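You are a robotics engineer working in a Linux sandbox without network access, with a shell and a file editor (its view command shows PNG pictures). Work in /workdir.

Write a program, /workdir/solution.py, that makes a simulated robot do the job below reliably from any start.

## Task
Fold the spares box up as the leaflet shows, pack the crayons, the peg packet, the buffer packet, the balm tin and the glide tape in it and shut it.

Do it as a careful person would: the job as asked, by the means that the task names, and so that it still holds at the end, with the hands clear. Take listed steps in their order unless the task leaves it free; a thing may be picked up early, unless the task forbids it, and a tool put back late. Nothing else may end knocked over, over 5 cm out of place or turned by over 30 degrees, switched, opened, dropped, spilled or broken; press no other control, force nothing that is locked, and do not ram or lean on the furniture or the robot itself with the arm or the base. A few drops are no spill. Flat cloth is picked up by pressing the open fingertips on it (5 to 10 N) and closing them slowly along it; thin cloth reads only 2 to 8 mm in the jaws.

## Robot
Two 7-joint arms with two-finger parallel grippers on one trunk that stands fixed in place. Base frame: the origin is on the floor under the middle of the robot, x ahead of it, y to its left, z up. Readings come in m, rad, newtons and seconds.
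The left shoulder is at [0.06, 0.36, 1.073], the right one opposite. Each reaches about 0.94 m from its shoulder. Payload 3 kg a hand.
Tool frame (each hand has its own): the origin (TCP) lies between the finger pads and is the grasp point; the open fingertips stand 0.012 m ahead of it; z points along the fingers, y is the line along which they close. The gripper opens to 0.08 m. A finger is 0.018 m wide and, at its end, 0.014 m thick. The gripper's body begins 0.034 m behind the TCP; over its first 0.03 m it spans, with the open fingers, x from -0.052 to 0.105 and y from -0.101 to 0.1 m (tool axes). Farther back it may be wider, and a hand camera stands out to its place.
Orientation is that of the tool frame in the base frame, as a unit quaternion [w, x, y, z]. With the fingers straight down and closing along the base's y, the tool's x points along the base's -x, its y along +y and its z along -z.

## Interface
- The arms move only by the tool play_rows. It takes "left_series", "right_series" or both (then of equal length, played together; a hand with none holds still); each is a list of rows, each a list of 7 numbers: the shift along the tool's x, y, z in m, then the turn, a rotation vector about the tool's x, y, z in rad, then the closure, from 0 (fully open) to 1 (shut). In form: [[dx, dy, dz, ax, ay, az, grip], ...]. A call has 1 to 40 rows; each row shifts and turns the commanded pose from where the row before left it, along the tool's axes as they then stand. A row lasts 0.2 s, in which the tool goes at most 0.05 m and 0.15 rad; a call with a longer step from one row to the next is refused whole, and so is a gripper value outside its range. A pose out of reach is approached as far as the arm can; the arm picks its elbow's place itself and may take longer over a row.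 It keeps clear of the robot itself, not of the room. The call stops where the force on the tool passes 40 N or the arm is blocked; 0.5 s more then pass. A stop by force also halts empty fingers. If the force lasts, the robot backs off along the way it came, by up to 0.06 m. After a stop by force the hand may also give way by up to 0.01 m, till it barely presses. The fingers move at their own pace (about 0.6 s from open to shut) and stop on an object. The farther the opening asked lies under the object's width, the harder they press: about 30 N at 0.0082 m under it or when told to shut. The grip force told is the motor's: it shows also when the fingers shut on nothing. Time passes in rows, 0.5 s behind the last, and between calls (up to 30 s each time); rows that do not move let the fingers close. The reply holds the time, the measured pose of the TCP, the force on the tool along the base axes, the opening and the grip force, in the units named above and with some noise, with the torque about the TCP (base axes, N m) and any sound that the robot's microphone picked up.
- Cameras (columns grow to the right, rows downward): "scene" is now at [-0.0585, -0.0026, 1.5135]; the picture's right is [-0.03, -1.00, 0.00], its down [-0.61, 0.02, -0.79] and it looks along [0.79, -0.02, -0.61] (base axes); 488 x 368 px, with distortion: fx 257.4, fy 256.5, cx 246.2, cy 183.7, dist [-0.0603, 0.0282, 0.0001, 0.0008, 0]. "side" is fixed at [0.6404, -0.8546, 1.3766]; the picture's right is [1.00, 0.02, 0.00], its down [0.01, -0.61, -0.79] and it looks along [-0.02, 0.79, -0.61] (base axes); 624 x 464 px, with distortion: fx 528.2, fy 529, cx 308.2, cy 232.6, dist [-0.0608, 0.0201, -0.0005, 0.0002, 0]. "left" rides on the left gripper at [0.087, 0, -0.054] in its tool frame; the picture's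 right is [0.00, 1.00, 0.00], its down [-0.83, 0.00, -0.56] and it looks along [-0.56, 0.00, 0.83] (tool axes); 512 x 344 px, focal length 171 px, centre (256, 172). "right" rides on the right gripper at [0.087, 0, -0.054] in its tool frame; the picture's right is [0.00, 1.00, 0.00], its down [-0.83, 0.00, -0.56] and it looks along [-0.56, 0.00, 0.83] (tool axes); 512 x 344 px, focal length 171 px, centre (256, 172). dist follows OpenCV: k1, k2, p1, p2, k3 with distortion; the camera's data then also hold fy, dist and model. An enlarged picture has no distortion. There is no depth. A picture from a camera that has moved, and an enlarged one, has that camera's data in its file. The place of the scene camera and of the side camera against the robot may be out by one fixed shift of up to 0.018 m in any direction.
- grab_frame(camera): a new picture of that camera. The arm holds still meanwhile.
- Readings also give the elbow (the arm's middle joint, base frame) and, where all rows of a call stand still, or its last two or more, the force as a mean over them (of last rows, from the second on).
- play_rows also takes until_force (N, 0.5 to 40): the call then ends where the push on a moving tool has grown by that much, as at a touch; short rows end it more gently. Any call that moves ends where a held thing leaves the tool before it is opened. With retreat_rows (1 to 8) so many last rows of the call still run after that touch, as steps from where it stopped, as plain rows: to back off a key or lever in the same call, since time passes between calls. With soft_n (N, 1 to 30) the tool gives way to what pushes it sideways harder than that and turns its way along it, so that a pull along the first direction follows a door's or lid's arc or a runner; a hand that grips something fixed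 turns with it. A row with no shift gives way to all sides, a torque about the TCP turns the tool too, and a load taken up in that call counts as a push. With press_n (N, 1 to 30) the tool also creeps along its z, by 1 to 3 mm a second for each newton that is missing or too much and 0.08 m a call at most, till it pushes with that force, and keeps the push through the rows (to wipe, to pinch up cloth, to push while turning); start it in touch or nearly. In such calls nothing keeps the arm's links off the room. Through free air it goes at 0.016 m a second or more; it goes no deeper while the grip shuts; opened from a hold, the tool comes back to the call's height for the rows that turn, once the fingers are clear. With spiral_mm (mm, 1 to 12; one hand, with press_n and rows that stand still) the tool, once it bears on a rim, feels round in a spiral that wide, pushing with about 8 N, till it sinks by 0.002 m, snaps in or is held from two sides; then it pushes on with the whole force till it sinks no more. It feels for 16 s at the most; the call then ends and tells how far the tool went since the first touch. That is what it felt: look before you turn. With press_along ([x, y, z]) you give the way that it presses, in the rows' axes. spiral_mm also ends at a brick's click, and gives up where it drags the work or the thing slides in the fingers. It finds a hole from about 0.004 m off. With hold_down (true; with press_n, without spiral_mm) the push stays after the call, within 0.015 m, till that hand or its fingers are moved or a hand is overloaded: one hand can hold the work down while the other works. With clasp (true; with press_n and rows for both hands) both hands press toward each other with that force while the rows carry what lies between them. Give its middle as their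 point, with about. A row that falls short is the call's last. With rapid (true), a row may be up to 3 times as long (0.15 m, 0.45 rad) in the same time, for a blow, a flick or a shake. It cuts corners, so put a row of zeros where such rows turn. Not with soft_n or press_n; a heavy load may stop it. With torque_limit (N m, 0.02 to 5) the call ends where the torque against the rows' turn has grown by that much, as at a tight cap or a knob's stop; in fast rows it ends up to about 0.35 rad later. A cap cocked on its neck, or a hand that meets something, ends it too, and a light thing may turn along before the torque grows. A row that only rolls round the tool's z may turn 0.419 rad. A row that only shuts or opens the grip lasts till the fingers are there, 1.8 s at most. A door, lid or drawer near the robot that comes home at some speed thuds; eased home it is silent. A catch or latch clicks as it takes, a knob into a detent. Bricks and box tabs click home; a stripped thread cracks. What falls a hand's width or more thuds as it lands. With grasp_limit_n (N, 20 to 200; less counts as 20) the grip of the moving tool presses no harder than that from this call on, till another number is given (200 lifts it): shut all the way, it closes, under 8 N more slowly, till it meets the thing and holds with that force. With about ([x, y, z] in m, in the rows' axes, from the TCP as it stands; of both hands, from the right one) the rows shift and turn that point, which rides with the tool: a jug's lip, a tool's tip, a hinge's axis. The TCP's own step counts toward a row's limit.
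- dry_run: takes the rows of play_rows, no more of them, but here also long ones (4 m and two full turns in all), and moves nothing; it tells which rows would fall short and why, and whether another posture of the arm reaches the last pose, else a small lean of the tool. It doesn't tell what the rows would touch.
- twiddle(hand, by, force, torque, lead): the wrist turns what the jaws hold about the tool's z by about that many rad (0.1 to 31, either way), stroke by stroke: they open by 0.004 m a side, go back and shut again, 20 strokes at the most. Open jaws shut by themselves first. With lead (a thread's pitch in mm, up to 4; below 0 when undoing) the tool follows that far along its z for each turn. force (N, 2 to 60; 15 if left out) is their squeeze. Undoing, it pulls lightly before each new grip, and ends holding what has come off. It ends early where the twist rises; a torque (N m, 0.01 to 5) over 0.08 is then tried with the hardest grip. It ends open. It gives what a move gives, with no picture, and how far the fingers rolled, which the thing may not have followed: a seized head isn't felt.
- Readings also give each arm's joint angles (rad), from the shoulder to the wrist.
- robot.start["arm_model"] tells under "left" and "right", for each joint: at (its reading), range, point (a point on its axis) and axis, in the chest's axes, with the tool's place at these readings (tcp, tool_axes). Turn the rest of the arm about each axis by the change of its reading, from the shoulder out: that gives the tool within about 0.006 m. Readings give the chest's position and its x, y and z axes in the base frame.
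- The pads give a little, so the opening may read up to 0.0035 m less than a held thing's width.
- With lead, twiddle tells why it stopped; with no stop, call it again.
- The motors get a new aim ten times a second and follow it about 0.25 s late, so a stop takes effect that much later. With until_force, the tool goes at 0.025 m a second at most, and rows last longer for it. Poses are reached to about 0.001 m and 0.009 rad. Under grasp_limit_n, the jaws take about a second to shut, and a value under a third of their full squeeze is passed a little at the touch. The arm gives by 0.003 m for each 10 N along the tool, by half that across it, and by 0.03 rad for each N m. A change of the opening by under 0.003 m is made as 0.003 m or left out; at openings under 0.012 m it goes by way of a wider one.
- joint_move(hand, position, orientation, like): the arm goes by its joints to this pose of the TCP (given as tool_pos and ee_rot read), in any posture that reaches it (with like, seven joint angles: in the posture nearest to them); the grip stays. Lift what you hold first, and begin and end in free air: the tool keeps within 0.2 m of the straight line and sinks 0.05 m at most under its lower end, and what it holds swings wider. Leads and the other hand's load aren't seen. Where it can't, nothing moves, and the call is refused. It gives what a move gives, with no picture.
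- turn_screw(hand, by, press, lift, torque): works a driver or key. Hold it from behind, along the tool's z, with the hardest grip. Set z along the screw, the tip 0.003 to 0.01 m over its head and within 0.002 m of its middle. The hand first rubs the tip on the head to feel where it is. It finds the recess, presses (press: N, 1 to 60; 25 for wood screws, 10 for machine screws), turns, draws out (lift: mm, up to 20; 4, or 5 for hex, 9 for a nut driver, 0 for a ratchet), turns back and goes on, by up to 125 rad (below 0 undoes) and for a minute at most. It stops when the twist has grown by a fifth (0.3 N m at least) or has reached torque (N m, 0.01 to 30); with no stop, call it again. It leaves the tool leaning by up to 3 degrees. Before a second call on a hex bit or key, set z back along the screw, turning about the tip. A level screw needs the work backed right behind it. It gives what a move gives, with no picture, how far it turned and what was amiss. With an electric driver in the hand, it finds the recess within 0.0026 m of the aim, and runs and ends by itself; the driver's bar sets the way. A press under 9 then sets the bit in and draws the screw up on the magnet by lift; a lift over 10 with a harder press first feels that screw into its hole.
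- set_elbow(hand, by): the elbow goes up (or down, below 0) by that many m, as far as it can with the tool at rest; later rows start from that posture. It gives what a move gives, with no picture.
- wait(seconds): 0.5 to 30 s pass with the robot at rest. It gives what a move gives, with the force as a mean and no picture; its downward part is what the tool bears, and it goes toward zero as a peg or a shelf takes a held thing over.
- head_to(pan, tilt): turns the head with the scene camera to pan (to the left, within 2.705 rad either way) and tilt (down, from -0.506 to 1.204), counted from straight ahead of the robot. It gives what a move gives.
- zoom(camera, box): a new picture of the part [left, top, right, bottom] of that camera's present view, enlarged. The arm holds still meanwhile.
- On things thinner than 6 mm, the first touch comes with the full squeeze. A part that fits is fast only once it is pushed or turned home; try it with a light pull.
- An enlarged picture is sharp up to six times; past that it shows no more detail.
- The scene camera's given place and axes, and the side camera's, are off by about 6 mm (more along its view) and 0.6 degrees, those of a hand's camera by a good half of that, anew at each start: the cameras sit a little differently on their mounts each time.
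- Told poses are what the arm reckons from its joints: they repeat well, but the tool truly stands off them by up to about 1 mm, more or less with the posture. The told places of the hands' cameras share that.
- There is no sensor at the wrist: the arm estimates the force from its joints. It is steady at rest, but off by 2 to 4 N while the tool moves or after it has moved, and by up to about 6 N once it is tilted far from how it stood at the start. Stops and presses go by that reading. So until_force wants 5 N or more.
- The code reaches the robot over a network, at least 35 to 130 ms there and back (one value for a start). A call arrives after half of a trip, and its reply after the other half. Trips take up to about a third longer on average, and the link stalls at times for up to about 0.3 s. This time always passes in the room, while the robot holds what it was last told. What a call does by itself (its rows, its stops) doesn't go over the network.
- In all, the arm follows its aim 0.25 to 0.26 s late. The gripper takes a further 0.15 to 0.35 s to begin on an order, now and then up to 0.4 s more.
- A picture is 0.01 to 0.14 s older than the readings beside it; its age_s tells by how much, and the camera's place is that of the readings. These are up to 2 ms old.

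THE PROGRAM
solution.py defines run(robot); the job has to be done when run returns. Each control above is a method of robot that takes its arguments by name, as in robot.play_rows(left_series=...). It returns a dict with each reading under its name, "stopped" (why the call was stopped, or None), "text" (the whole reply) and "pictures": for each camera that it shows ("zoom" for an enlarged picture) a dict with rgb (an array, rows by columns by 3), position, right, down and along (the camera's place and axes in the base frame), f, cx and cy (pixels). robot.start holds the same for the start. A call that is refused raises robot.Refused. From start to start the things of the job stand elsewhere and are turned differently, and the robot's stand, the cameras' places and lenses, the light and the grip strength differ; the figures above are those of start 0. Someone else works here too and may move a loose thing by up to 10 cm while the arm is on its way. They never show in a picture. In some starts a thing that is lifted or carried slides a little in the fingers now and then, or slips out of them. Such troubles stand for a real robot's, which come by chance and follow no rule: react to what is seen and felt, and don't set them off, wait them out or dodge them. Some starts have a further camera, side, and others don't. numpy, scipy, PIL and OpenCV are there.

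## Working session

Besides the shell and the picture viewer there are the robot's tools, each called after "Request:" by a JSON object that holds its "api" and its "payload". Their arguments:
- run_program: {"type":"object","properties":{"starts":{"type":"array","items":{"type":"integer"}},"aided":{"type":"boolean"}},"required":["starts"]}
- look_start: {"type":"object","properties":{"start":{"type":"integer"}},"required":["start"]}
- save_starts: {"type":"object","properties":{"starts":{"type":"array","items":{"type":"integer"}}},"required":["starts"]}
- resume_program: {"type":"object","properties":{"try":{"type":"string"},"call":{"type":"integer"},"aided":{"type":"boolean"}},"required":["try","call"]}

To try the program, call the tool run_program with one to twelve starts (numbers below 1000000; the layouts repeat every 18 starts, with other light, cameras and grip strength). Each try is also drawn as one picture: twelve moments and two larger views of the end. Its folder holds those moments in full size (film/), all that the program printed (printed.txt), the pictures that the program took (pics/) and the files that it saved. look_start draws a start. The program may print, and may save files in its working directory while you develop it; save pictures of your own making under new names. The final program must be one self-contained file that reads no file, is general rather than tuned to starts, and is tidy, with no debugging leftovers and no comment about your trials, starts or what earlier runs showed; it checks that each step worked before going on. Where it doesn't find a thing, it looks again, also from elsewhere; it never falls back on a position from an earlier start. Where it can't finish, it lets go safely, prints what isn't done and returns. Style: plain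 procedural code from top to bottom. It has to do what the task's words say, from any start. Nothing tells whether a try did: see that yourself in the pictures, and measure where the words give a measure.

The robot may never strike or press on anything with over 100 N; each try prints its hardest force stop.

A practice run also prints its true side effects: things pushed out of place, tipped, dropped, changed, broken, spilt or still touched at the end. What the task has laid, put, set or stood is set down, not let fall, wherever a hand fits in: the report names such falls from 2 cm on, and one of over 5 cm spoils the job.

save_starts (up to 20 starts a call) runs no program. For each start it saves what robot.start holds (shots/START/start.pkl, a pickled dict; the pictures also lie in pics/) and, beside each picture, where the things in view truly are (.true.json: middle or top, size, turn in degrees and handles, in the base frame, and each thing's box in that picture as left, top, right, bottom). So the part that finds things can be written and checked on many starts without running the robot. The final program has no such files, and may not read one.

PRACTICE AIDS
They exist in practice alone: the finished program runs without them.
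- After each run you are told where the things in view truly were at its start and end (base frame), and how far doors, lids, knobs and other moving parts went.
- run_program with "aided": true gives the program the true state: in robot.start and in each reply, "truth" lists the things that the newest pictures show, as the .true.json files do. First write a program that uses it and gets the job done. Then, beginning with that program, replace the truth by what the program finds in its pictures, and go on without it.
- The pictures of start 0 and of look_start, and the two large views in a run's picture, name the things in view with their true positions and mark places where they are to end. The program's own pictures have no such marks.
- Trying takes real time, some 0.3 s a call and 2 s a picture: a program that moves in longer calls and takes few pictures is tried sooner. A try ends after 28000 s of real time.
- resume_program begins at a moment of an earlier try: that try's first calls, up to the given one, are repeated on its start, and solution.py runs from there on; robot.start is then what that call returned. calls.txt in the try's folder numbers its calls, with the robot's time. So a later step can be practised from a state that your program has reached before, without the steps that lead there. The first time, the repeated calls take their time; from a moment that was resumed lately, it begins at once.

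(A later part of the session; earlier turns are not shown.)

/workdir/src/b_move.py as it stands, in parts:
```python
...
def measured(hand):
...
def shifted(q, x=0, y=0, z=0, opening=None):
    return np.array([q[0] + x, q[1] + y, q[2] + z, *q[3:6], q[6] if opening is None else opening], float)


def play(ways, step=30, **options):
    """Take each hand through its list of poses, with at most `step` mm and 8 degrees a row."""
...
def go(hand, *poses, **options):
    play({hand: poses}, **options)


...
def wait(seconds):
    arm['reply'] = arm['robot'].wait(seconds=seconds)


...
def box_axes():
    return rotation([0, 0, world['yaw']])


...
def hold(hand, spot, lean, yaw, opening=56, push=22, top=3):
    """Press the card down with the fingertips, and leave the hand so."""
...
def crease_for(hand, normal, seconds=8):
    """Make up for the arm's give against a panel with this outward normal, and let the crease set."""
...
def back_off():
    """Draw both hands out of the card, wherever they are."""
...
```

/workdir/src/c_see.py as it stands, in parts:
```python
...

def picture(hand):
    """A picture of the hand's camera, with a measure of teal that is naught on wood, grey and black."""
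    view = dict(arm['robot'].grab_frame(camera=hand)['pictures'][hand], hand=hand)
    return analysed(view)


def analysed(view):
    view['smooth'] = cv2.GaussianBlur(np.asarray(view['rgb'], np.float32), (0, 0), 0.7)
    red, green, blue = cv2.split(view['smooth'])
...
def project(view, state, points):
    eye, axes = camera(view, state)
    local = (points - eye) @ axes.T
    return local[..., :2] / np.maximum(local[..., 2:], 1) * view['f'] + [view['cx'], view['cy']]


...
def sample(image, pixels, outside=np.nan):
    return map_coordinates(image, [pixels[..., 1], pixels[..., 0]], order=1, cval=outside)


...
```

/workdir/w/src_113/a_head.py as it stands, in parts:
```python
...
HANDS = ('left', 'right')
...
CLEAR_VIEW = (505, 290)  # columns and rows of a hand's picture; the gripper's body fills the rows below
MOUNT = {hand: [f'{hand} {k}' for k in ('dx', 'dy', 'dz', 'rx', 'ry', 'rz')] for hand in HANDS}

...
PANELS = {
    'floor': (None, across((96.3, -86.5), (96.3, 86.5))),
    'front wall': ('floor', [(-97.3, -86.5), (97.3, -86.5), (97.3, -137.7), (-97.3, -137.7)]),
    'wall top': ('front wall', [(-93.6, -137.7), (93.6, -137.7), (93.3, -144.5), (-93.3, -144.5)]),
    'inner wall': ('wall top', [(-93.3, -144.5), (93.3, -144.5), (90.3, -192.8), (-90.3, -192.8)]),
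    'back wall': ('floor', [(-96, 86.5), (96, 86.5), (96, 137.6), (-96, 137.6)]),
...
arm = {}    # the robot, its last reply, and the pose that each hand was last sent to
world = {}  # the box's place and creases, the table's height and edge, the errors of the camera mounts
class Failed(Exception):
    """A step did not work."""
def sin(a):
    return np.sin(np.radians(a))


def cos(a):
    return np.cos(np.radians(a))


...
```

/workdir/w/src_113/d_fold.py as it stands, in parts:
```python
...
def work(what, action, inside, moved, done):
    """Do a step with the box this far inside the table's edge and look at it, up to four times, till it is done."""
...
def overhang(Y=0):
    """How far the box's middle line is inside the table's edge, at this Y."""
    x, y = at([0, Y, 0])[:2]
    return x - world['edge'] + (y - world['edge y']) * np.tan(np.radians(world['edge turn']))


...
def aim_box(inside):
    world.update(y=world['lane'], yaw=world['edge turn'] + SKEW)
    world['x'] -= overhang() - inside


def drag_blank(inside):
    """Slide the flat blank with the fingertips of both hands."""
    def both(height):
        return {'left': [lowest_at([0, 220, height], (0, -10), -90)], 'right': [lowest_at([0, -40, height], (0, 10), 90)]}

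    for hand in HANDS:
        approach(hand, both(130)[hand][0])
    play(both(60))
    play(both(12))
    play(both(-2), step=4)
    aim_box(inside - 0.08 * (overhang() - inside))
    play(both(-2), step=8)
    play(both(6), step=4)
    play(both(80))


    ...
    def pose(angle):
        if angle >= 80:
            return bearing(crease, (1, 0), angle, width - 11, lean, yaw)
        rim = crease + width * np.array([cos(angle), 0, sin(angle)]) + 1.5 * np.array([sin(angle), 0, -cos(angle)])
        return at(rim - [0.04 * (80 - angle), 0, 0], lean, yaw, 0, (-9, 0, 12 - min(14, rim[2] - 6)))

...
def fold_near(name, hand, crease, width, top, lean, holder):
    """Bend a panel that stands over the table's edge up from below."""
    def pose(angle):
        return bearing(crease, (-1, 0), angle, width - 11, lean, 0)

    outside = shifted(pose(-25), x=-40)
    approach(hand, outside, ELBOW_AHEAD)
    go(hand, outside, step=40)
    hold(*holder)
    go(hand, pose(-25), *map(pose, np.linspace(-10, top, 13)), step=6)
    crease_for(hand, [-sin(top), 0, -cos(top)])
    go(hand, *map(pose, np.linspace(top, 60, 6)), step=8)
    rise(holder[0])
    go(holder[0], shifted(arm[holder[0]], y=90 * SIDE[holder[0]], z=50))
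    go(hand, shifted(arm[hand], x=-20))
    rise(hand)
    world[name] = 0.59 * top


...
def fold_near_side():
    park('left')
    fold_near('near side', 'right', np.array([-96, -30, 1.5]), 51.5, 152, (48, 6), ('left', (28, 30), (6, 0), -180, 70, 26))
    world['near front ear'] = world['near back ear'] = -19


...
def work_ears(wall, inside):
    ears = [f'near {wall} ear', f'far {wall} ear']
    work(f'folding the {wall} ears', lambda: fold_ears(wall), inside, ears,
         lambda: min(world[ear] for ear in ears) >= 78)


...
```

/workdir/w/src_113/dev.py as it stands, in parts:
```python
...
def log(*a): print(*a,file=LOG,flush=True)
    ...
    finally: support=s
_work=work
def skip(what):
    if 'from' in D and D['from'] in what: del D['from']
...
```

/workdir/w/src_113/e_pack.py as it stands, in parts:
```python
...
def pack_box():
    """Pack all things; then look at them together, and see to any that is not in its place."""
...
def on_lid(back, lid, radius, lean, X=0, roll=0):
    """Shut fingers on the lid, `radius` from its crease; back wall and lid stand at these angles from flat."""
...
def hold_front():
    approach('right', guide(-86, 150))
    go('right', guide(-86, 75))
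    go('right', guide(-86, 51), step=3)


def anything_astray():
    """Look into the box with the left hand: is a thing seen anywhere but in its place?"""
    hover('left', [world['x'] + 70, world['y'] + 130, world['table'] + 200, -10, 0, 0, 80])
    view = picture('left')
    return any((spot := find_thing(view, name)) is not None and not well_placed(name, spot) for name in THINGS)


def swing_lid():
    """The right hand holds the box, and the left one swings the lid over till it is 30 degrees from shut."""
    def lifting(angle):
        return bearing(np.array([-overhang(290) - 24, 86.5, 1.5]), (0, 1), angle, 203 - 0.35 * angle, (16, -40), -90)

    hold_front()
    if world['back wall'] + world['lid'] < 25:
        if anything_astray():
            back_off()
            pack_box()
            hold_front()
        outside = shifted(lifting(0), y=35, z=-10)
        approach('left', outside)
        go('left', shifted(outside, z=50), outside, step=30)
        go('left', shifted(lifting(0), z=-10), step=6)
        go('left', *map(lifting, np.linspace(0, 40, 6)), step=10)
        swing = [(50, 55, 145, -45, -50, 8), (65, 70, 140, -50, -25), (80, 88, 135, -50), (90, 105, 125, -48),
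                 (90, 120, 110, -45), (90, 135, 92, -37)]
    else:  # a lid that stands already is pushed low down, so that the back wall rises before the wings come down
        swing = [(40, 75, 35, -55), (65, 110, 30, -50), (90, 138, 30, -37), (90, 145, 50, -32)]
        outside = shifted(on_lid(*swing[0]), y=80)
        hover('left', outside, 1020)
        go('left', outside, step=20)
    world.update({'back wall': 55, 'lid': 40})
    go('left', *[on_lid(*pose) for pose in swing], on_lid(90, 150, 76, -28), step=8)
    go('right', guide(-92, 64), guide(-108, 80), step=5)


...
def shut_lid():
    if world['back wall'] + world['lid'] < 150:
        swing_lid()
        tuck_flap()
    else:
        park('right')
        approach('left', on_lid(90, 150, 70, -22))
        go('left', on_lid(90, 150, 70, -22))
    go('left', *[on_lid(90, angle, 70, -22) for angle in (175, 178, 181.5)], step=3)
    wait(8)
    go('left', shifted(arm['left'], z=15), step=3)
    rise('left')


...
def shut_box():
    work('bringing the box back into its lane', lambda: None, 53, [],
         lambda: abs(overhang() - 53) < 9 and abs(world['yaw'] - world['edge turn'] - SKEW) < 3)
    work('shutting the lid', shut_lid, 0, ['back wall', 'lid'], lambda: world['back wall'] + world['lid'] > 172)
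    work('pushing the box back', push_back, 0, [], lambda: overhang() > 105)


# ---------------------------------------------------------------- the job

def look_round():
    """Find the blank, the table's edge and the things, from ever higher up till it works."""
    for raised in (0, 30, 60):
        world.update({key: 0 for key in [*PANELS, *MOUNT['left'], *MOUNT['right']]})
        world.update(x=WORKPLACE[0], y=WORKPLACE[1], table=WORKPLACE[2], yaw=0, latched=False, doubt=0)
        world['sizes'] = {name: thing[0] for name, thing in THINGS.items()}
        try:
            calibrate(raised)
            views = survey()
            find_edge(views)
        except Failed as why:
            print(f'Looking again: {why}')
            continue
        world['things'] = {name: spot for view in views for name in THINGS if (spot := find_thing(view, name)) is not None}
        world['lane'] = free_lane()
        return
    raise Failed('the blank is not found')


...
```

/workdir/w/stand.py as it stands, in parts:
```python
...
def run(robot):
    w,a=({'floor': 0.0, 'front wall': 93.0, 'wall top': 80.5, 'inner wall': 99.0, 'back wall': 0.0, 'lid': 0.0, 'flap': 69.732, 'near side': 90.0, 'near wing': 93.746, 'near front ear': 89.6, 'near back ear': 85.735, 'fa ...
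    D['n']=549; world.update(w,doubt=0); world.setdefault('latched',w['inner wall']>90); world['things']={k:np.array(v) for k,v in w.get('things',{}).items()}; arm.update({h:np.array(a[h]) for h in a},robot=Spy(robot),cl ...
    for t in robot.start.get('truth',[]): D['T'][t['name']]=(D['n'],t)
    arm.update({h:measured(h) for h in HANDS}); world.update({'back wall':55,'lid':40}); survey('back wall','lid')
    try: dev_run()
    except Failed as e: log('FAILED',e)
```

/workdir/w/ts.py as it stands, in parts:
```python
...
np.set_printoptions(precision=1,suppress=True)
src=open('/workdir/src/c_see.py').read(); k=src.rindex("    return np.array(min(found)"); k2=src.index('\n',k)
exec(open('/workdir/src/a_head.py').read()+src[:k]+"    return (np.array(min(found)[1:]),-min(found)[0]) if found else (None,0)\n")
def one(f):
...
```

```bash
cd /workdir && python3 - <<'E'
import re
p='src/d_fold.py'; s=open(p).read()
s=s.replace("""    hold(*holder)
    go(hand, pose(-25), *map(pose, np.linspace(-10, top, 13)), step=6)
    crease_for(hand, [-sin(top), 0, -cos(top)])
""","""    hold(*holder)
    holding = arm[holder[0]].copy()
    go(hand, pose(-25), *map(pose, np.linspace(-10, 125, 11)), step=6)
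    for _ in range(3):  # a stop by force takes the weight off the card, so the hold is renewed
        go(hand, pose(138), pose(top), step=6, until_force=40)
        if not arm['reply']['stopped']:
            break
        go(holder[0], holding, step=4)
    crease_for(hand, [-sin(top), 0, -cos(top)])
""")
s=s.replace("('left', (28, 30), (6, 0), -180, 70, 26))","('left', (31, 30), (3, 0), -180, 70, 26))")
s=s.replace("""    play(both(-2), step=4)
    aim_box(inside - 0.08 * (overhang() - inside))
    play(both(-2), step=8)""","""    play(both(-1.5), step=4)
    aim_box(inside - 0.08 * (overhang() - inside))
    play(both(-1.5), step=8)""")
open(p,'w').write(s)
E
for s in 114 115 117 119 121 124 125; do grep -E 'drag_blank' runs/113_start$s/log.txt | sed -e 's/q\[[^]]*\]//g' -e 's/  */ /g' | cut -c1-150 | grep -E 'z[0-9]\.' | head -4; done; ./N 113_start123 590 700 150 | tail -70
```

```text
.#37 slide>drag_blank L z4.5 w0.0 R z4.0 w0.0 F [-4. 0. 12.] [-1. 0. 8.] 
.#38 slide>drag_blank L z4.7 w0.0 R z4.2 w0.0 F [ 3. -0. 9.] [ 4. -2. 7.] 
.#39 slide>drag_blank L z6.8 w0.0 R z7.5 w0.0 F [ 1. -2. 1.] [ 1. -1. -0.] 
.#81 slide>drag_blank L z4.7 w0.0 R z4.2 w0.0 F [-3. 1. 11.] [-3. -0. 11.] 
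.#37 slide>drag_blank L z4.1 w0.0 R z5.1 w0.0 F [-3. 0. 8.] [-4. -1. 10.] 
.#38 slide>drag_blank L z4.2 w0.0 R z4.9 w0.0 F [3. 2. 7.] [2. 2. 8.] 
.#39 slide>drag_blank L z7.2 w0.0 R z7.5 w0.0 F [-0. -1. -0.] [-1. -1. -2.] 
.#81 slide>drag_blank L z4.2 w0.0 R z4.8 w0.0 F [-2. 1. 8.] [-6. -1. 12.] 
.#37 slide>drag_blank L z4.2 w0.0 R z5.2 w0.0 F [-2. 0. 10.] [-5. -4. 11.] 
.#38 slide>drag_blank L z4.5 w0.0 R z5.2 w0.0 F [1. 2. 8.] [ 3. 2. 10.] 
.#39 slide>drag_blank L z8.1 w0.0 R z7.6 w0.0 F [-0. 1. 1.] [-2. -0. -1.] 
.#82 slide>drag_blank L z4.1 w0.0 R z5.1 w0.0 F [-3. 1. 8.] [-6. 0. 12.] 
.#37 slide>drag_blank L z4.1 w0.0 R z4.3 w0.0 F [-3. 2. 9.] [-2. -4. 11.] 
.#38 slide>drag_blank L z4.5 w0.0 R z4.6 w0.0 F [ 4. -2. 7.] [ 3. -5. 10.] 
.#39 slide>drag_blank L z7.2 w0.0 R z7.8 w0.0 F [ 0. 0. -1.] [ 1. -2. -0.] 
.#81 slide>drag_blank L z4.3 w0.0 R z4.4 w0.0 F [-2. 2. 7.] [-2. -3. 10.] 
.#37 slide>drag_blank L z5.1 w0.0 R z4.3 w0.0 F [-4. 2. 9.] [-4. -3. 12.] 
.#38 slide>drag_blank L z5.2 w0.0 R z4.7 w0.0 F [ 4. -0. 7.] [ 2. -2. 13.] 
.#39 slide>drag_blank L z7.0 w0.0 R z7.5 w0.0 F [ 0. -0. -1.] [-1. -2. -0.] 
.#81 slide>drag_blank L z4.9 w0.0 R z4.3 w0.0 F [-3. 1. 10.] [-6. -1. 9.] 
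.#37 slide>drag_blank L z3.8 w0.0 R z4.6 w0.0 F [-5. 2. 8.] [-3. -0. 10.] 
.#38 slide>drag_blank L z4.3 w0.0 R z4.6 w0.0 F [2. 1. 5.] [ 3. -2. 7.] 
.#39 slide>drag_blank L z7.4 w0.0 R z7.8 w0.0 F [-0. 0. -1.] [ 0. -0. -2.] 
!#81 slide>drag_blank L z4.5 w0.0 R z4.7 w0.0 F [-1. -0. -0.] [ 1. 0. -0.] stopped in row 4 (right hand): the force on the tool passed its limit at 40
.#37 slide>drag_blank L z4.3 w0.0 R z4.2 w0.0 F [-4. 4. 6.] [-4. 1. 10.] 
.#38 slide>drag_blank L z4.4 w0.0 R z4.4 w0.0 F [4. 1. 5.] [4. 1. 9.] 
.#39 slide>drag_blank L z7.7 w0.0 R z7.5 w0.0 F [-2. 3. -4.] [ 1. 2. -2.] 
.#81 slide>drag_blank L z4.3 w0.0 R z4.2 w0.0 F [-3. 3. 9.] [-4. 1. 11.] 
.#618 put>take R z78.1 w68.2 q[1 45 0 89 0 47 1] F [0 0 3] [0 0 -1] 
THING glide tape [767 -341 -97] [-0.7 1 -85.2]
.#620 take>shut_on R z63.3 w68.2 q[2 47 0 88 0 46 1] F [2 -0 3] [-1 1 -0] 
.#621 take>shut_on R z31.1 w68.2 q[2 50 0 87 0 43 1] F [1 -0 3] [-1 0 -0] 
.#622 take>shut_on R z7.6 w68.2 q[2 53 0 85 0 42 1] F [2 -0 3] [-1 1 1] 
.#623 shut_on>grip R z7.5 w51.0 q[2 53 0 85 0 42 1] F [2 -0 3] [-1 1 1] 
.#624 take>shut_on R z34.6 w51.0 q[2 50 0 87 0 44 1] F [0 -1 3] [-1 0 -1] 
.#625 g>put R z70.9 w51.0 q[2 46 0 88 0 47 1] F [0 -0 2] [-1 0 -0] 
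.#626 g>put R z70.4 w51.0 q[19 31 3 114 -3 34 22] F [-0 -1 -0] [0 -1 -0] 
CHECK right g 108 182 [0.7 -2.1 0.4]
.#628 put>set_down R z69.9 w51.0 q[19 31 3 114 -3 34 22] F [-2 -1 -0] [0 -1 -0] 
.#629 put>set_down R z10.7 w51.0 q[19 39 2 112 -3 29 22] F [-1 -2 0] [-0 1 -0] 
.#630 set_down>grip R z10.6 w58.0 q[19 39 2 112 -3 29 22] F [-1 -2 0] [-0 1 0] 
.#631 put>set_down R z80.2 w58.0 q[19 30 3 114 -3 35 21] F [-1 -2 0] [-1 -0 -2] 
.#632 pack>rise R z147.2 w58.0 q[19 23 3 114 -2 43 21] F [1 -2 -1] [0 0 -1] 
THING glide tape [626 -136 -96] [0.6 -0.7 -86.2]
.#634 hover>grip R z147.0 w80.0 q[19 23 3 114 -2 43 21] F [1 -2 -1] [-0 -0 -1] 
SEE #638 True 662/719 0s [569.9 -121.4 1.9] err[-1.2 1 -0.2] sN=89 sF=90 eNf=90 eFf=90 eNb=86 eFb=87 h1=90(+4) h2=80 h3=99 fl=71 wN=93 wF=94 in=50
THING crayons [529 -67 2] [-0.1 -1.6 -0.4]
THING peg packet [606 -66 -178] [-0.6 -1 -0.3]
THING buffer packet [570 -147 -88] [-0.5 -0.8 -0.5]
THING balm tin [515 -139 -97] [-0 1.2 -76 ]
THING glide tape [626 -136 -96] [1 -1.5 -76.2]
STEP bringing the box back into its lane #638
STEP shutting the lid #638
.#639 hover>grip R z207.9 w60.0 q[9 17 0 111 2 64 8] F [-1 -0 1] [1 -0 0] 
.#640 approach>hover R z147.8 w60.0 q[-27 17 34 131 48 43 -125] F [-1 -0 2] [-2 0 2] 
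CHECK right hold_front 298 325 [0.1 0.5 0 ]
.#642 swing_lid>hold_front R z66.3 w60.0 q[-25 30 33 129 48 34 -131] F [-0 -1 -1] [-3 -1 3] h4=0.0 h5=-0.0 fl=70.9 tip 314.8/42.8 y=-0.6
.#643 swing_lid>hold_front R z46.4 w60.0 q[-25 33 32 128 48 32 -132] F [0 -1 -0] [-5 -1 16] h4=0.0 h5=-0.0 fl=70.9 tip 314.8/42.8 y=-0.6
.#644 anything_astray>hover L z188.6 w80.0 q[28 35 2 85 4 68 28] F [0 -2 2] [-2 -0 14] 
THING crayons [529 -67 2] [0.7 -0.2 -1.9]
THING peg packet [606 -66 -178] [-0.7 -0.6 -1.4]
THING buffer packet [570 -147 -88] [-0.3 -0.1 -0.4]
THING balm tin [515 -139 -97] [0.4 0.7 87.8]
THING glide tape [626 -136 -96] [0.3 -0.9 -81.5]
MOVED buffer packet 645 646 [570 -147 752] [562 -149 752] -96.0 0
MOVED glide tape 645 646 [626 -136 752] [607 -173 752] -35.0 0
.#646 hover>grip L z188.3 w0.0 q[28 35 2 86 4 68 28] F [-1 -2 2] [-3 -2 14] 
.#647 approach>hover L z147.6 w0.0 q[-81 41 82 162 -1 -4 -93] F [-3 2 0] [-3 -2 14] 
CHECK left swing_lid 324 400 [0.3 -3 -0.5]
.#649 shut_lid>swing_lid L z-22.7 w0.0 q[-53 63 48 150 -6 -21 -109] F [0 1 2] [-4 -1 14] h4=0.0 h5=-0.0 fl=70.9 tip 314.8/42.8 y=-0.6
.#650 shut_lid>swing_lid L z-22.5 w0.0 q[-47 63 48 149 -3 -24 -107] F [-1 2 0] [-3 -2 14] h4=0.0 h5=0.0 fl=70.9 tip 314.8/42.8 y=-0.6
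.#651 shut_lid>swing_lid L z111.4 w0.0 q[-50 43 69 155 8 -17 -93] F [1 3 -1] [-3 -2 14] h4=0.0 h5=18.3 fl=70.7 tip 293.0/96.3 y=-0.6
.#652 shut_lid>swing_lid L z118.1 w0.0 q[-4 44 46 114 9 12 -70] F [-0 3 2] [-2 -1 13] h4=0.0 h5=43.6 fl=70.7 tip 237.6/153.7 y=-0.6
.#653 shut_lid>swing_lid L z91.4 w0.0 q[7 42 34 110 5 17 -62] F [-1 -1 4] [-2 -1 12] h4=90.5 h5=59.1 fl=70.7 tip -87.8/106.8 y=-0.6
.#654 shut_lid>swing_lid R z71.4 w60.0 q[-27 28 32 129 47 36 -131] F [-1 -0 3] [-2 0 1] h4=90.5 h5=59.0 fl=70.7 tip -87.7/107.1 y=-0.6
.#655 shut_lid>tuck_flap R z85.8 w60.0 q[-28 26 32 129 47 38 -130] F [-0 -0 3] [-3 -0 1] h4=90.5 h5=59.1 fl=70.7 tip -87.8/106.8 y=-0.6
.#656 shut_lid>tuck_flap L z80.6 w0.0 q[12 42 29 108 3 20 -58] F [-2 -1 3] [-3 -1 2] h4=90.1 h5=66.8 fl=70.7 tip -92.9/84.2 y=-0.6
.#657 shut_lid>tuck_flap R z74.8 w60.0 q[-25 29 34 129 48 33 -129] F [-3 2 4] [-1 -4 2] h4=89.4 h5=67.6 fl=108.3 tip -66.5/72.7 y=-0.6
.#658 shut_lid>tuck_flap L z71.0 w0.0 q[16 42 26 107 1 21 -55] R z61.5 w60.0 q[-24 31 34 128 48 32 -130] F [-1 2 5] [-2 -3 3] h4=89.0 h5=77.6 fl=111.0
.#659 shut_lid>tuck_flap R z66.4 w60.0 q[-28 29 32 129 46 36 -131] F [-1 2 5] [-3 -0 2] h4=89.2 h5=77.8 fl=95.4 tip -77.3/45.9 y=-0.6
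.#660 shut_lid>tuck_flap L z62.0 w0.0 q[16 44 26 106 1 20 -55] F [0 -2 4] [-3 -1 2] h4=89.0 h5=86.0 fl=92.7 tip -76.6/23.1 y=-0.6
.#661 shut_lid>tuck_flap R z141.4 w60.0 q[-31 18 32 130 45 46 -127] F [0 -1 1] [-2 -0 1] h4=88.9 h5=86.3 fl=92.5 tip -76.6/22.6 y=-0.6
.#662 shut_box>shut_lid L z61.3 w0.0 q[16 44 26 106 1 20 -55] F [-4 3 13] [-2 -0 1] eNb92
.#663 shut_lid>wait F [-4 1 13] [-2 -0 1] 
.#664 shut_box>shut_lid L z70.3 w0.0 q[16 43 26 106 1 21 -55] F [0 -0 1] [-2 -0 1] eNb90
.#665 shut_lid>rise L z147.9 w0.0 q[13 34 29 108 3 28 -54] F [-2 0 1] [-2 -1 3] 
.#666 hover>grip R z141.4 w80.0 q[-31 18 32 130 45 46 -127] F [-0 1 2] [-1 -1 3] 
.#668 hover>grip L z147.9 w80.0 q[13 34 29 108 3 28 -54] F [1 -0 1] [-1 -0 0] 
SEE #671 True 695/742 5s [571.5 -121.2 1.7] err[-0.4 0.9 -0.2] sN=89 sF=90 eNf=90 eFf=90 eNb=90 eFb=90 h1=90(+4) h2=80 h3=99 h4=89 h5=87 fl=92(-15) wN
STEP pushing the box back #671
.#672 park>hover L z248.3 w80.0 q[-32 -26 34 152 18 51 -13] F [-1 -0 -0] [-1 0 0] 
.#673 approach>hover R z147.3 w80.0 q[28 2 4 146 0 32 30] F [-1 0 0] [1 -1 0] 
CHECK right push_back 523 526 [0.9 -1.8 0.5]
.#675 shut_box>push_back R z22.0 w80.0 q[32 22 -1 144 1 14 28] F [-1 -1 2] [-1 0 0] 
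.#676 shut_box>push_back R z22.3 w80.0 q[27 30 -1 129 1 22 24] F [-1 -1 1] [-2 0 0] h487
.#677 shut_box>push_back R z21.9 w80.0 q[28 28 -1 131 1 21 25] F [-2 -2 2] [1 -0 -1] 
SEE #682 True 714/760 1s [646.8 -119.1 1.6] err[-0.2 1.2 -0.4] sN=89 sF=90 eNf=90 eFf=90 eNb=89 eFb=90 h1=90(+4) h2=80 h3=99 h4=87 h5=87 fl=91(-17) wN
END {'crayons': (array([605., -65., 752]), 0), 'peg packet': (array([682., -64., 753]), 0), 'buffer packet': (array([637., -147., 752]), 0), 'balm tin
```

```bash
cd /workdir && python3 - <<'E'
p='src/d_fold.py'; s=open(p).read()
s=s.replace("both(-1.5)","both(-2)")
open(p,'w').write(s)
p='src/a_head.py'; s=open(p).read()
s=s.replace("""MOUNT = {hand: [f'{hand} {k}' for k in ('dx', 'dy', 'dz', 'rx', 'ry', 'rz')] for hand in HANDS}""",
"""MOUNT = {name: [f'{name} {k}' for k in ('dx', 'dy', 'dz', 'rx', 'ry', 'rz')] for name in (*HANDS, 'scene')}""")
open(p,'w').write(s)
p='src/c_see.py'; s=open(p).read()
s=s.replace('''def picture(hand):
    """A picture of the hand's camera, with a measure of teal that is naught on wood, grey and black."""
    view = dict(arm['robot'].grab_frame(camera=hand)['pictures'][hand], hand=hand)
    return analysed(view)


def analysed(view):
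''','''def picture(name):
    return analysed(dict(arm['robot'].grab_frame(camera=name)['pictures'][name], hand=name))


def analysed(view):
    """Add to a picture a measure of teal that is naught on wood, grey and black."""
''')
open(p,'w').write(s)
p='src/e_pack.py'; s=open(p).read()
s=s.replace('''def swing_lid():''','''def contents():
    """The colours in the box as the head's camera sees them, whatever the shade."""
    view = picture('scene')
    points = np.mgrid[-72:90:4, -76:80:4, 20:21].reshape(3, -1).T @ box_axes().T + [world['x'], world['y'], world['table']]
    rgb = np.array([sample(channel, project(view, world, points), 0) for channel in cv2.split(view['smooth'])]) + 15
    return rgb / rgb.mean(axis=0)


def swing_lid():''')
s=s.replace('''        if anything_astray():
            back_off()
            pack_box()
            hold_front()
''','''        checked = contents()
        if anything_astray():
            back_off()
            pack_box()
            hold_front()
            checked = contents()
''')
s=s.replace('''        go('left', shifted(outside, z=50), outside, step=30)
        go('left', shifted(lifting(0), z=-10), step=6)
''','''        go('left', shifted(outside, z=50), outside, step=30)
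        if np.mean(np.linalg.norm(contents() - checked, axis=0) > 0.25) > 0.02:
            raise Failed('something in the box has moved')
        go('left', shifted(lifting(0), z=-10), step=6)
''')
s=s.replace('''    wait(8)
    go('left', shifted(arm['left'], z=15), step=3)
''','''    wait(8)
    world['ajar'] = measured('left')[2] > on_lid(90, 177.5, 70, -22)[2]
    go('left', shifted(arm['left'], z=15), step=3)
''')
s=s.replace('''    work('pushing the box back', push_back, 0, [], lambda: overhang() > 105)
''','''    work('pushing the box back', push_back, 0, [], lambda: overhang() > 105)
    if world['ajar']:
        raise Failed('something keeps the lid from going quite home')
''')
s=s.replace("""world.update({key: 0 for key in [*PANELS, *MOUNT['left'], *MOUNT['right']]})""","""world.update({key: 0 for keys in (PANELS, *MOUNT.values()) for key in keys})""")
s=s.replace("latched=False, doubt=0)","latched=False, ajar=True, doubt=0)")
open(p,'w').write(s)
p='R'; s=open(p).read()
s=s.replace("world.update(w,doubt=0);","world.update(w,doubt=0); [world.setdefault(k,0) for k in MOUNT['scene']+['ajar']];")
open(p,'w').write(s)
p='src/dev.py'; s=open(p).read()
s=s.replace("_work=work\n","""_contents=contents
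def contents():
    c=_contents()
    if 'c' in D:
        d=np.linalg.norm(c-D['c'],axis=0); log('CONTENTS',D['n'],*[f"{t}:{np.mean(d>t):.3f}" for t in (.1,.15,.2,.25,.35)])
    D['c']=c; return c
_work=work
""")
open(p,'w').write(s)
E
./R 113_start123 'shutting the lid' vis rest
```

```text
113_start123 638
```

Request:
{"api": "resume_program", "payload": {"try": "113_start123", "call": 638, "aided": true}}

```text
start 123: the program ran to its end; ended at 1245 s after 12 calls; force stops 2, the hardest at 40 N; side effects: none; picture: runs/119_start123/film.png
truly, at the start (base frame, m): spares box middle [0.702, -0.056, 0.741], turned 8.0 degrees; crayons middle [0.676, 0.362, 0.749], turned -18.0 degrees; spares box inside top [0.702, -0.054, 0.743], turned 8.0 degrees; peg packet middle [0.8, 0.354, 0.75], turned -99.0 degrees; buffer packet middle [0.651, -0.435, 0.749], turned -92.0 degrees; balm tin middle [0.736, -0.389, 0.75], turned -91.0 degrees; glide tape middle [0.885, -0.392, 0.749], turned -97.0 degrees; spares box lid middle [0.67, 0.161, 0.741], turned to 0.0 degrees (shut 90.0, open 0.0); spares box left lid wing middle [0.559, 0.148, 0.741], turned to 0.0 degrees (shut 90.0, open 0.0); spares box back wall middle [0.686, 0.055, 0.741], turned to -0.0 degrees (shut 90.0, open 0.0); spares box left back ear middle [0.565, 0.037, 0.741], turned to 0.0 degrees (shut 90.0, open 0.0); spares box lid flap middle [0.655, 0.263, 0.741], turned to 0.0 degrees (shut 90.0, open 0.0); spares box right lid wing middle [0.78, 0.181, 0.741], turned to 0.0 degrees (shut 90.0, open 0.0); spares box right back ear middle [0.807, 0.073, 0.741], turned to 0.0 degrees (shut 90.0, open 0.0); spares box left front ear middle [0.598, -0.185, 0.741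], turned to -0.0 degrees (shut 90.0, open 0.0); spares box left side middle [0.582, -0.074, 0.741], turned to 0.0 degrees (shut 90.0, open 0.0)
truly, at the end (base frame, m): spares box middle [0.57, -0.122, 0.741], turned 2.0 degrees; crayons middle [0.529, -0.068, 0.752], turned 1.0 degrees; spares box inside top [0.57, -0.12, 0.743], turned 2.0 degrees; peg packet middle [0.607, -0.066, 0.753], turned -178.0 degrees; buffer packet middle [0.579, -0.146, 0.752], turned -93.0 degrees; balm tin middle [0.543, -0.137, 0.764], turned -102.0 degrees; glide tape middle [0.624, -0.136, 0.762], turned -101.0 degrees; spares box wall top middle [0.572, -0.206, 0.793], turned to 78.0 degrees (shut 90.0, open 0.0); spares box right front ear middle [0.64, -0.204, 0.767], turned to 89.6 degrees (shut 90.0, open 0.0); spares box right lid wing middle [0.654, 0.103, 0.761], turned to 94.8 degrees (shut 90.0, open 0.0); spares box front wall middle [0.572, -0.209, 0.767], turned to 89.6 degrees (shut 90.0, open 0.0); spares box inner wall middle [0.572, -0.202, 0.769], turned to 101.0 degrees (shut 90.0, open 0.0); spares box lid flap middle [0.562, 0.185, 0.762], turned to 72.0 degrees (shut 90.0, open 0.0); spares box lid middle [0.564, 0.097, 0.742], turned to -0.0 degrees (shut 90.0, open 0.0); spares box left front ear middle [0.504, -0.207, 0.768], turned to 89.6 degrees (shut 90.0, open 0.0); spares box right side middle [0.667, -0.12, 0.767], turned to 89.5 degrees (shut 90.0, open 0.0)
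truly, parts that move: spares box lid turns from 90 (shut) to 0 (open) degrees: 0 at the start, 0 to 1.8 on the way, -0 at the end; spares box left lid wing turns from 90 (shut) to 0 (open) degrees: 0 at the start, 0 to 155.5 on the way, 92.8 at the end; spares box back wall turns from 90 (shut) to 0 (open) degrees: -0 at the start, -0.2 to 1.4 on the way, 0 at the end; spares box left back ear turns from 90 (shut) to 0 (open) degrees: 0 at the start, -32.9 to 145.6 on the way, 86.3 at the end; spares box lid flap turns from 90 (shut) to 0 (open) degrees: 0 at the start, 0 to 123.3 on the way, 72 at the end; spares box right lid wing turns from 90 (shut) to 0 (open) degrees: 0 at the start, 0 to 158.8 on the way, 94.8 at the end; spares box right back ear turns from 90 (shut) to 0 (open) degrees: 0 at the start, -35.1 to 146.1 on the way, 86.6 at the end; spares box left front ear turns from 90 (shut) to 0 (open) degrees: -0 at the start, -33 to 146.4 on the way, 89.6 at the end
```

```bash
cd /workdir && ./M 'CONTENTS|MOVED|PRINT|FAILED|^DO|SEE|^!' 170
```

```text
== runs/119_start123
SEE #642 True 657/712 1s [ 568.5 -121.2 1.3] err[-1.2 1.1 -0.3] sN=90 sF=90 eNf=90 eFf=90 eNb=88 eFb=87 h1=90(+3) h2=78 h3=101 fl=72 wN=94 wF=95 in=48
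SEE #646 True 661/717 1s [ 568.8 -120.7 1.3] err[-0.9 1.6 -0.2] sN=90 sF=90 eNf=90 eFf=90 eNb=89 eFb=88 h1=90(+3) h2=78 h3=101 fl=72 wN=94 wF=95 in=49
SEE #650 True 660/714 1s [ 568.7 -121.2 1.3] err[-1. 1.1 -0.2] sN=90 sF=90 eNf=90 eFf=90 eNb=88 eFb=88 h1=90(+3) h2=78 h3=101 fl=72 wN=94 wF=95 in=49
FAILED these are not packed: balm tin
```

```bash
cd /workdir && grep -c contents src/e_pack.py && ./R 113_start123 'shutting the lid' vis 'shut_box()'
```

```text
4
113_start123 638
```

Request:
{"api": "resume_program", "payload": {"try": "113_start123", "call": 638, "aided": true}}

```text
start 123: the program ran to its end; ended at 1465 s after 128 calls; force stops 0; side effects: none; picture: runs/120_start123/film.png
truly, at the start (base frame, m): spares box middle [0.702, -0.056, 0.741], turned 8.0 degrees; crayons middle [0.676, 0.362, 0.749], turned -18.0 degrees; spares box inside top [0.702, -0.054, 0.743], turned 8.0 degrees; peg packet middle [0.8, 0.354, 0.75], turned -99.0 degrees; buffer packet middle [0.651, -0.435, 0.749], turned -92.0 degrees; balm tin middle [0.736, -0.389, 0.75], turned -91.0 degrees; glide tape middle [0.885, -0.392, 0.749], turned -97.0 degrees; spares box lid middle [0.67, 0.161, 0.741], turned to 0.0 degrees (shut 90.0, open 0.0); spares box left lid wing middle [0.559, 0.148, 0.741], turned to 0.0 degrees (shut 90.0, open 0.0); spares box back wall middle [0.686, 0.055, 0.741], turned to -0.0 degrees (shut 90.0, open 0.0); spares box left back ear middle [0.565, 0.037, 0.741], turned to 0.0 degrees (shut 90.0, open 0.0); spares box lid flap middle [0.655, 0.263, 0.741], turned to 0.0 degrees (shut 90.0, open 0.0); spares box right lid wing middle [0.78, 0.181, 0.741], turned to 0.0 degrees (shut 90.0, open 0.0); spares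 box right back ear middle [0.807, 0.073, 0.741], turned to 0.0 degrees (shut 90.0, open 0.0); spares box left front ear middle [0.598, -0.185, 0.741], turned to -0.0 degrees (shut 90.0, open 0.0); spares box left side middle [0.582, -0.074, 0.741], turned to 0.0 degrees (shut 90.0, open 0.0)
truly, at the end (base frame, m): spares box middle [0.646, -0.121, 0.741], turned 1.0 degrees; crayons middle [0.605, -0.066, 0.752], turned 1.0 degrees; spares box inside top [0.646, -0.119, 0.743], turned 1.0 degrees; peg packet middle [0.683, -0.065, 0.753], turned -178.0 degrees; buffer packet middle [0.655, -0.145, 0.752], turned -93.0 degrees; balm tin middle [0.589, -0.136, 0.753], turned -102.0 degrees; glide tape middle [0.7, -0.136, 0.762], turned -102.0 degrees; spares box wall top middle [0.648, -0.204, 0.793], turned to 79.1 degrees (shut 90.0, open 0.0); spares box lid flap middle [0.647, -0.196, 0.774], turned to 87.9 degrees (shut 90.0, open 0.0); spares box front wall middle [0.648, -0.208, 0.767], turned to 89.6 degrees (shut 90.0, open 0.0); spares box inner wall middle [0.648, -0.201, 0.769], turned to 99.9 degrees (shut 90.0, open 0.0); spares box lid middle [0.646, -0.114, 0.794], turned to 91.7 degrees (shut 90.0, open 0.0); spares box back wall middle [0.644, -0.033, 0.767], turned to 87.5 degrees (shut 90.0, open 0.0); spares box right lid wing middle [0.736, -0.115, 0.774], turned to 94.7 degrees (shut 90.0, open 0.0); spares box right back ear middle [0.712, -0.036, 0.767], turned to 89.4 degrees (shut 90.0, open 0.0); spares box right side middle [0.743, -0.119, 0.767], turned to 89.4 degrees (shut 90.0, open 0.0)
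truly, parts that move: spares box lid turns from 90 (shut) to 0 (open) degrees: 0 at the start, 0 to 92.1 on the way, 91.7 at the end; spares box left lid wing turns from 90 (shut) to 0 (open) degrees: 0 at the start, 0 to 92.8 on the way, 92.7 at the end; spares box back wall turns from 90 (shut) to 0 (open) degrees: -0 at the start, -0 to 90.5 on the way, 87.5 at the end; spares box left back ear turns from 90 (shut) to 0 (open) degrees: 0 at the start, 0 to 90 on the way, 89.5 at the end; spares box lid flap turns from 90 (shut) to 0 (open) degrees: 0 at the start, 0 to 113.9 on the way, 87.9 at the end; spares box right lid wing turns from 90 (shut) to 0 (open) degrees: 0 at the start, 0 to 94.8 on the way, 94.7 at the end; spares box right back ear turns from 90 (shut) to 0 (open) degrees: 0 at the start, 0 to 89.6 on the way, 89.4 at the end; spares box left front ear turns from 90 (shut) to 0 (open) degrees: -0 at the start, -0 to 89.6 on the way, 89.6 at the end
```

```bash
cd /workdir && ./M 'CONTENTS|MOVED|PRINT|FAILED|^DO|SEE|STUDY|^!' 170
```

```text
== runs/120_start123
STUDY #674 balm tin [-27.4 -14.7] z24 tilt 29 | 29 err [ 0.1 0.8 -0.1] spot [-1.2 1.2] 1.68
DO lift_out #674 right balm tin [ 543.1 -136.2 772.9 -0. -0. -2.1 63. ]
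MOVED balm tin 681 682 [ 543. -137. 764.] [ 543. -137. 792.] -102.0 29
MOVED balm tin 682 683 [ 543. -137. 792.] [ 543. -137. 828.] -102.0 29
MOVED balm tin 683 684 [ 543. -137. 828.] [561. 92. 825.] -104.0 14
MOVED balm tin 685 686 [561. 93. 824.] [561. 93. 759.] -104.0 14
MOVED balm tin 686 687 [561. 93. 759.] [561. 94. 753.] -103.0 0
SEE #694 True 657/710 0s [ 568.8 -120.8 1.3] err[-1. 1.3 -0.3] sN=89 sF=90 eNf=90 eFf=90 eNb=86 eFb=87 h1=90(+3) h2=78 h3=101 fl=72 wN=93 wF=95 in=49
DO put #696 left balm tin 
MOVED balm tin 704 705 [561. 95. 753.] [561. 94. 782.] -103.0 0
MOVED balm tin 705 706 [561. 94. 782.] [561. 95. 817.] -103.0 0
MOVED balm tin 706 707 [561. 95. 817.] [ 514. -136. 813.] -102.0 0
MOVED balm tin 709 710 [ 514. -136. 813.] [ 514. -137. 754.] -101.0 0
SEE #722 True 656/711 0s [ 568.8 -120.8 1.3] err[-1. 1.3 -0.3] sN=89 sF=90 eNf=90 eFf=90 eNb=86 eFb=87 h1=90(+3) h2=78 h3=101 fl=72 wN=93 wF=95 in=49
CONTENTS 728 0.1:0.163 0.15:0.112 0.2:0.076 0.25:0.061 0.35:0.046
CONTENTS 733 0.1:0.000 0.15:0.000 0.2:0.000 0.25:0.000 0.35:0.000
SEE #755 True 835/898 5s [ 570.2 -123.1 1.2] err[-0.3 -0.9 -0.3] sN=89 sF=89 eNf=90 eFf=90 eNb=90 eFb=90 h1=90(+4) h2=79 h3=100 h4=89 h5=92 fl=88(-14) wN=93 wF=95 in=50
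SEE #766 True 840/883 1s [ 645.9 -122.2 1. ] err[-0.1 -1.3 -0.2] sN=90 sF=89 eNf=90 eFf=90 eNb=90 eFb=89 h1=90(+3) h2=79 h3=100 h4=88 h5=92 fl=88(-14) wN=93 wF=95 in=126
```

```bash
cd /workdir && sed -i 's/axis=0) > 0.25) > 0.02:/axis=0) > 0.17) > 0.015:/' src/e_pack.py && grep -n "checked, axis" src/e_pack.py && grep -n "a stop by force" src/d_fold.py; ./N 113_start116 136 150 220; ./R 113_start116 'folding the near side' vis <<'E'
work('folding the near side', fold_near_side, 80, ['near side'], lambda: world['near side'] > 78)
work_ears('front', 80)
E
```

```text
405:        if np.mean(np.linalg.norm(contents() - checked, axis=0) > 0.17) > 0.015:
137:    for _ in range(3):  # a stop by force takes the weight off the card, so the hold is renewed
.#136 fold_near>crease_for R z24.7 w0.0 q[13 28 12 134 -153 32 -191] F [5 0 20] [-17 -2 9] sN146 eNf-24 eNb-24
.#137 fold_near>crease_for R z23.7 w0.0 q[13 28 12 134 -154 32 -191] F [5 0 21] [-16 -2 11] sN149 eNf-33 eNb-33
.#138 fold_near>crease_for R z22.4 w0.0 q[13 29 12 133 -154 32 -191] F [5 0 20] [-15 -1 8] sN151 eNf-43 eNb-43
.#139 crease_for>wait F [5 1 21] [-14 -1 8] eNb-47
.#140 fold_near_side>fold_near R z25.3 w0.0 q[15 23 13 145 -153 39 -186] F [4 1 22] [2 2 -2] sN90 eNf-22 eNb-24
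.#141 fold_near>rise L z147.7 w69.9 q[38 38 1 89 -7 48 -135] F [-1 1 -2] [2 2 -1] 
.#142 fold_near_side>fold_near L z198.1 w69.9 q[31 25 2 103 -6 47 -141] F [1 -0 -2] [1 2 -2] 
.#143 fold_near_side>fold_near R z25.1 w0.0 q[16 21 14 149 -152 40 -186] F [0 0 -1] [2 1 -0] 
.#144 fold_near>rise R z148.0 w0.0 q[15 -2 12 152 -142 21 -197] F [-0 -0 -0] [1 1 -2] 
.#145 hover>grip R z148.1 w80.0 q[15 -2 12 152 -142 22 -197] F [0 0 -0] [1 2 -2] 
#146 REFUSED joint_move it found no way there; nothing moved {'hand': 'right', 'position': [0.6521675971625488, -0.2599491470424768, 0.96], 'like': [0.15657889743717063, 0.2, 0, 2, 0, 1, 0.15657889743717063], 'orientatio
PRINT Not done: folding the box, packing it, shutting it (a pose is out of reach)
END {'crayons': (array([799., 299., 749]), 0), 'peg packet': (array([828., 232., 750]), 0), 'buffer packet': (array([600., -415., 749]), 0), 'balm tin': (array([715., -413., 750]), 0), 'glide tape': (array([825., -359., 
113_start116 121
```

Request:
{"api": "resume_program", "payload": {"try": "113_start116", "call": 121, "aided": true}}

```text
start 116: the program ran to its end; ended at 370 s after 68 calls; force stops 0; side effects: none; picture: runs/121_start116/film.png
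truly, at the start (base frame, m): spares box middle [0.689, -0.125, 0.741], turned 0.0 degrees; crayons middle [0.799, 0.299, 0.749], turned 0.0 degrees; spares box inside top [0.689, -0.123, 0.743], turned 0.0 degrees; peg packet middle [0.828, 0.232, 0.75], turned -95.0 degrees; buffer packet middle [0.6, -0.415, 0.749], turned -76.0 degrees; balm tin middle [0.715, -0.413, 0.75], turned -80.0 degrees; glide tape middle [0.825, -0.359, 0.749], turned -87.0 degrees; spares box left lid wing middle [0.576, 0.097, 0.741], turned to 0.0 degrees (shut 90.0, open 0.0); spares box left back ear middle [0.566, -0.013, 0.741], turned to 0.0 degrees (shut 90.0, open 0.0); spares box left front ear middle [0.567, -0.238, 0.741], turned to -0.0 degrees (shut 90.0, open 0.0); spares box left side middle [0.566, -0.125, 0.741], turned to 0.0 degrees (shut 90.0, open 0.0); spares box lid middle [0.688, 0.094, 0.741], turned to 0.0 degrees (shut 90.0, open 0.0); spares box back wall middle [0.688, -0.013, 0.741], turned to -0.0 degrees (shut 90.0, open 0.0); spares box lid flap middle [0.687, 0.197, 0.741], turned to 0.0 degrees (shut 90.0, open 0.0); spares box inner wall middle [0.689, -0.294, 0.741], turned to -0.0 degrees (shut 90.0, open 0.0); spares box wall top middle [0.689, -0.266, 0.741], turned to -0.0 degrees (shut 90.0, open 0.0)
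truly, at the end (base frame, m): spares box middle [0.602, -0.117, 0.742], turned 3.0 degrees; crayons middle [0.799, 0.299, 0.749], turned 0.0 degrees; spares box inside top [0.602, -0.116, 0.743], turned 3.0 degrees; peg packet middle [0.828, 0.232, 0.75], turned -95.0 degrees; buffer packet middle [0.6, -0.415, 0.749], turned -76.0 degrees; balm tin middle [0.715, -0.413, 0.75], turned -80.0 degrees; glide tape middle [0.825, -0.359, 0.749], turned -87.0 degrees; spares box right front ear middle [0.676, -0.198, 0.769], turned to 87.3 degrees (shut 90.0, open 0.0); spares box right lid wing middle [0.7, 0.111, 0.749], turned to 21.8 degrees (shut 90.0, open 0.0); spares box wall top middle [0.611, -0.258, 0.742], turned to -0.0 degrees (shut 90.0, open 0.0); spares box inner wall middle [0.612, -0.287, 0.742], turned to -0.0 degrees (shut 90.0, open 0.0); spares box front wall middle [0.609, -0.23, 0.742], turned to 0.3 degrees (shut 90.0, open 0.0); spares box lid middle [0.59, 0.101, 0.741], turned to 0.2 degrees (shut 90.0, open 0.0); spares box left front ear middle [0.54, -0.206, 0.767], turned to 86.9 degrees (shut 90.0, open 0.0); spares box right back ear middle [0.701, -0.001, 0.767], turned to -14.9 degrees (shut 90.0, open 0.0); spares box lid flap middle [0.584, 0.204, 0.742], turned to 0.0 degrees (shut 90.0, open 0.0)
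truly, parts that move: spares box left lid wing turns from 90 (shut) to 0 (open) degrees: 0 at the start, 0 to 0 on the way, 0 at the end; spares box left back ear turns from 90 (shut) to 0 (open) degrees: 0 at the start, -45.9 to 0 on the way, -23.9 at the end; spares box left front ear turns from 90 (shut) to 0 (open) degrees: -0 at the start, -42.1 to 146.5 on the way, 86.9 at the end; spares box left side turns from 90 (shut) to 0 (open) degrees: 0 at the start, 0 to 151.1 on the way, 89.1 at the end; spares box lid turns from 90 (shut) to 0 (open) degrees: 0 at the start, 0 to 2.2 on the way, 0.2 at the end; spares box back wall turns from 90 (shut) to 0 (open) degrees: -0 at the start, -0.3 to 1.1 on the way, -0.2 at the end; spares box lid flap turns from 90 (shut) to 0 (open) degrees: 0 at the start, 0 to 0 on the way, 0 at the end; spares box inner wall turns from 90 (shut) to 0 (open) degrees: -0 at the start, -0 to -0 on the way, -0 at the end
```

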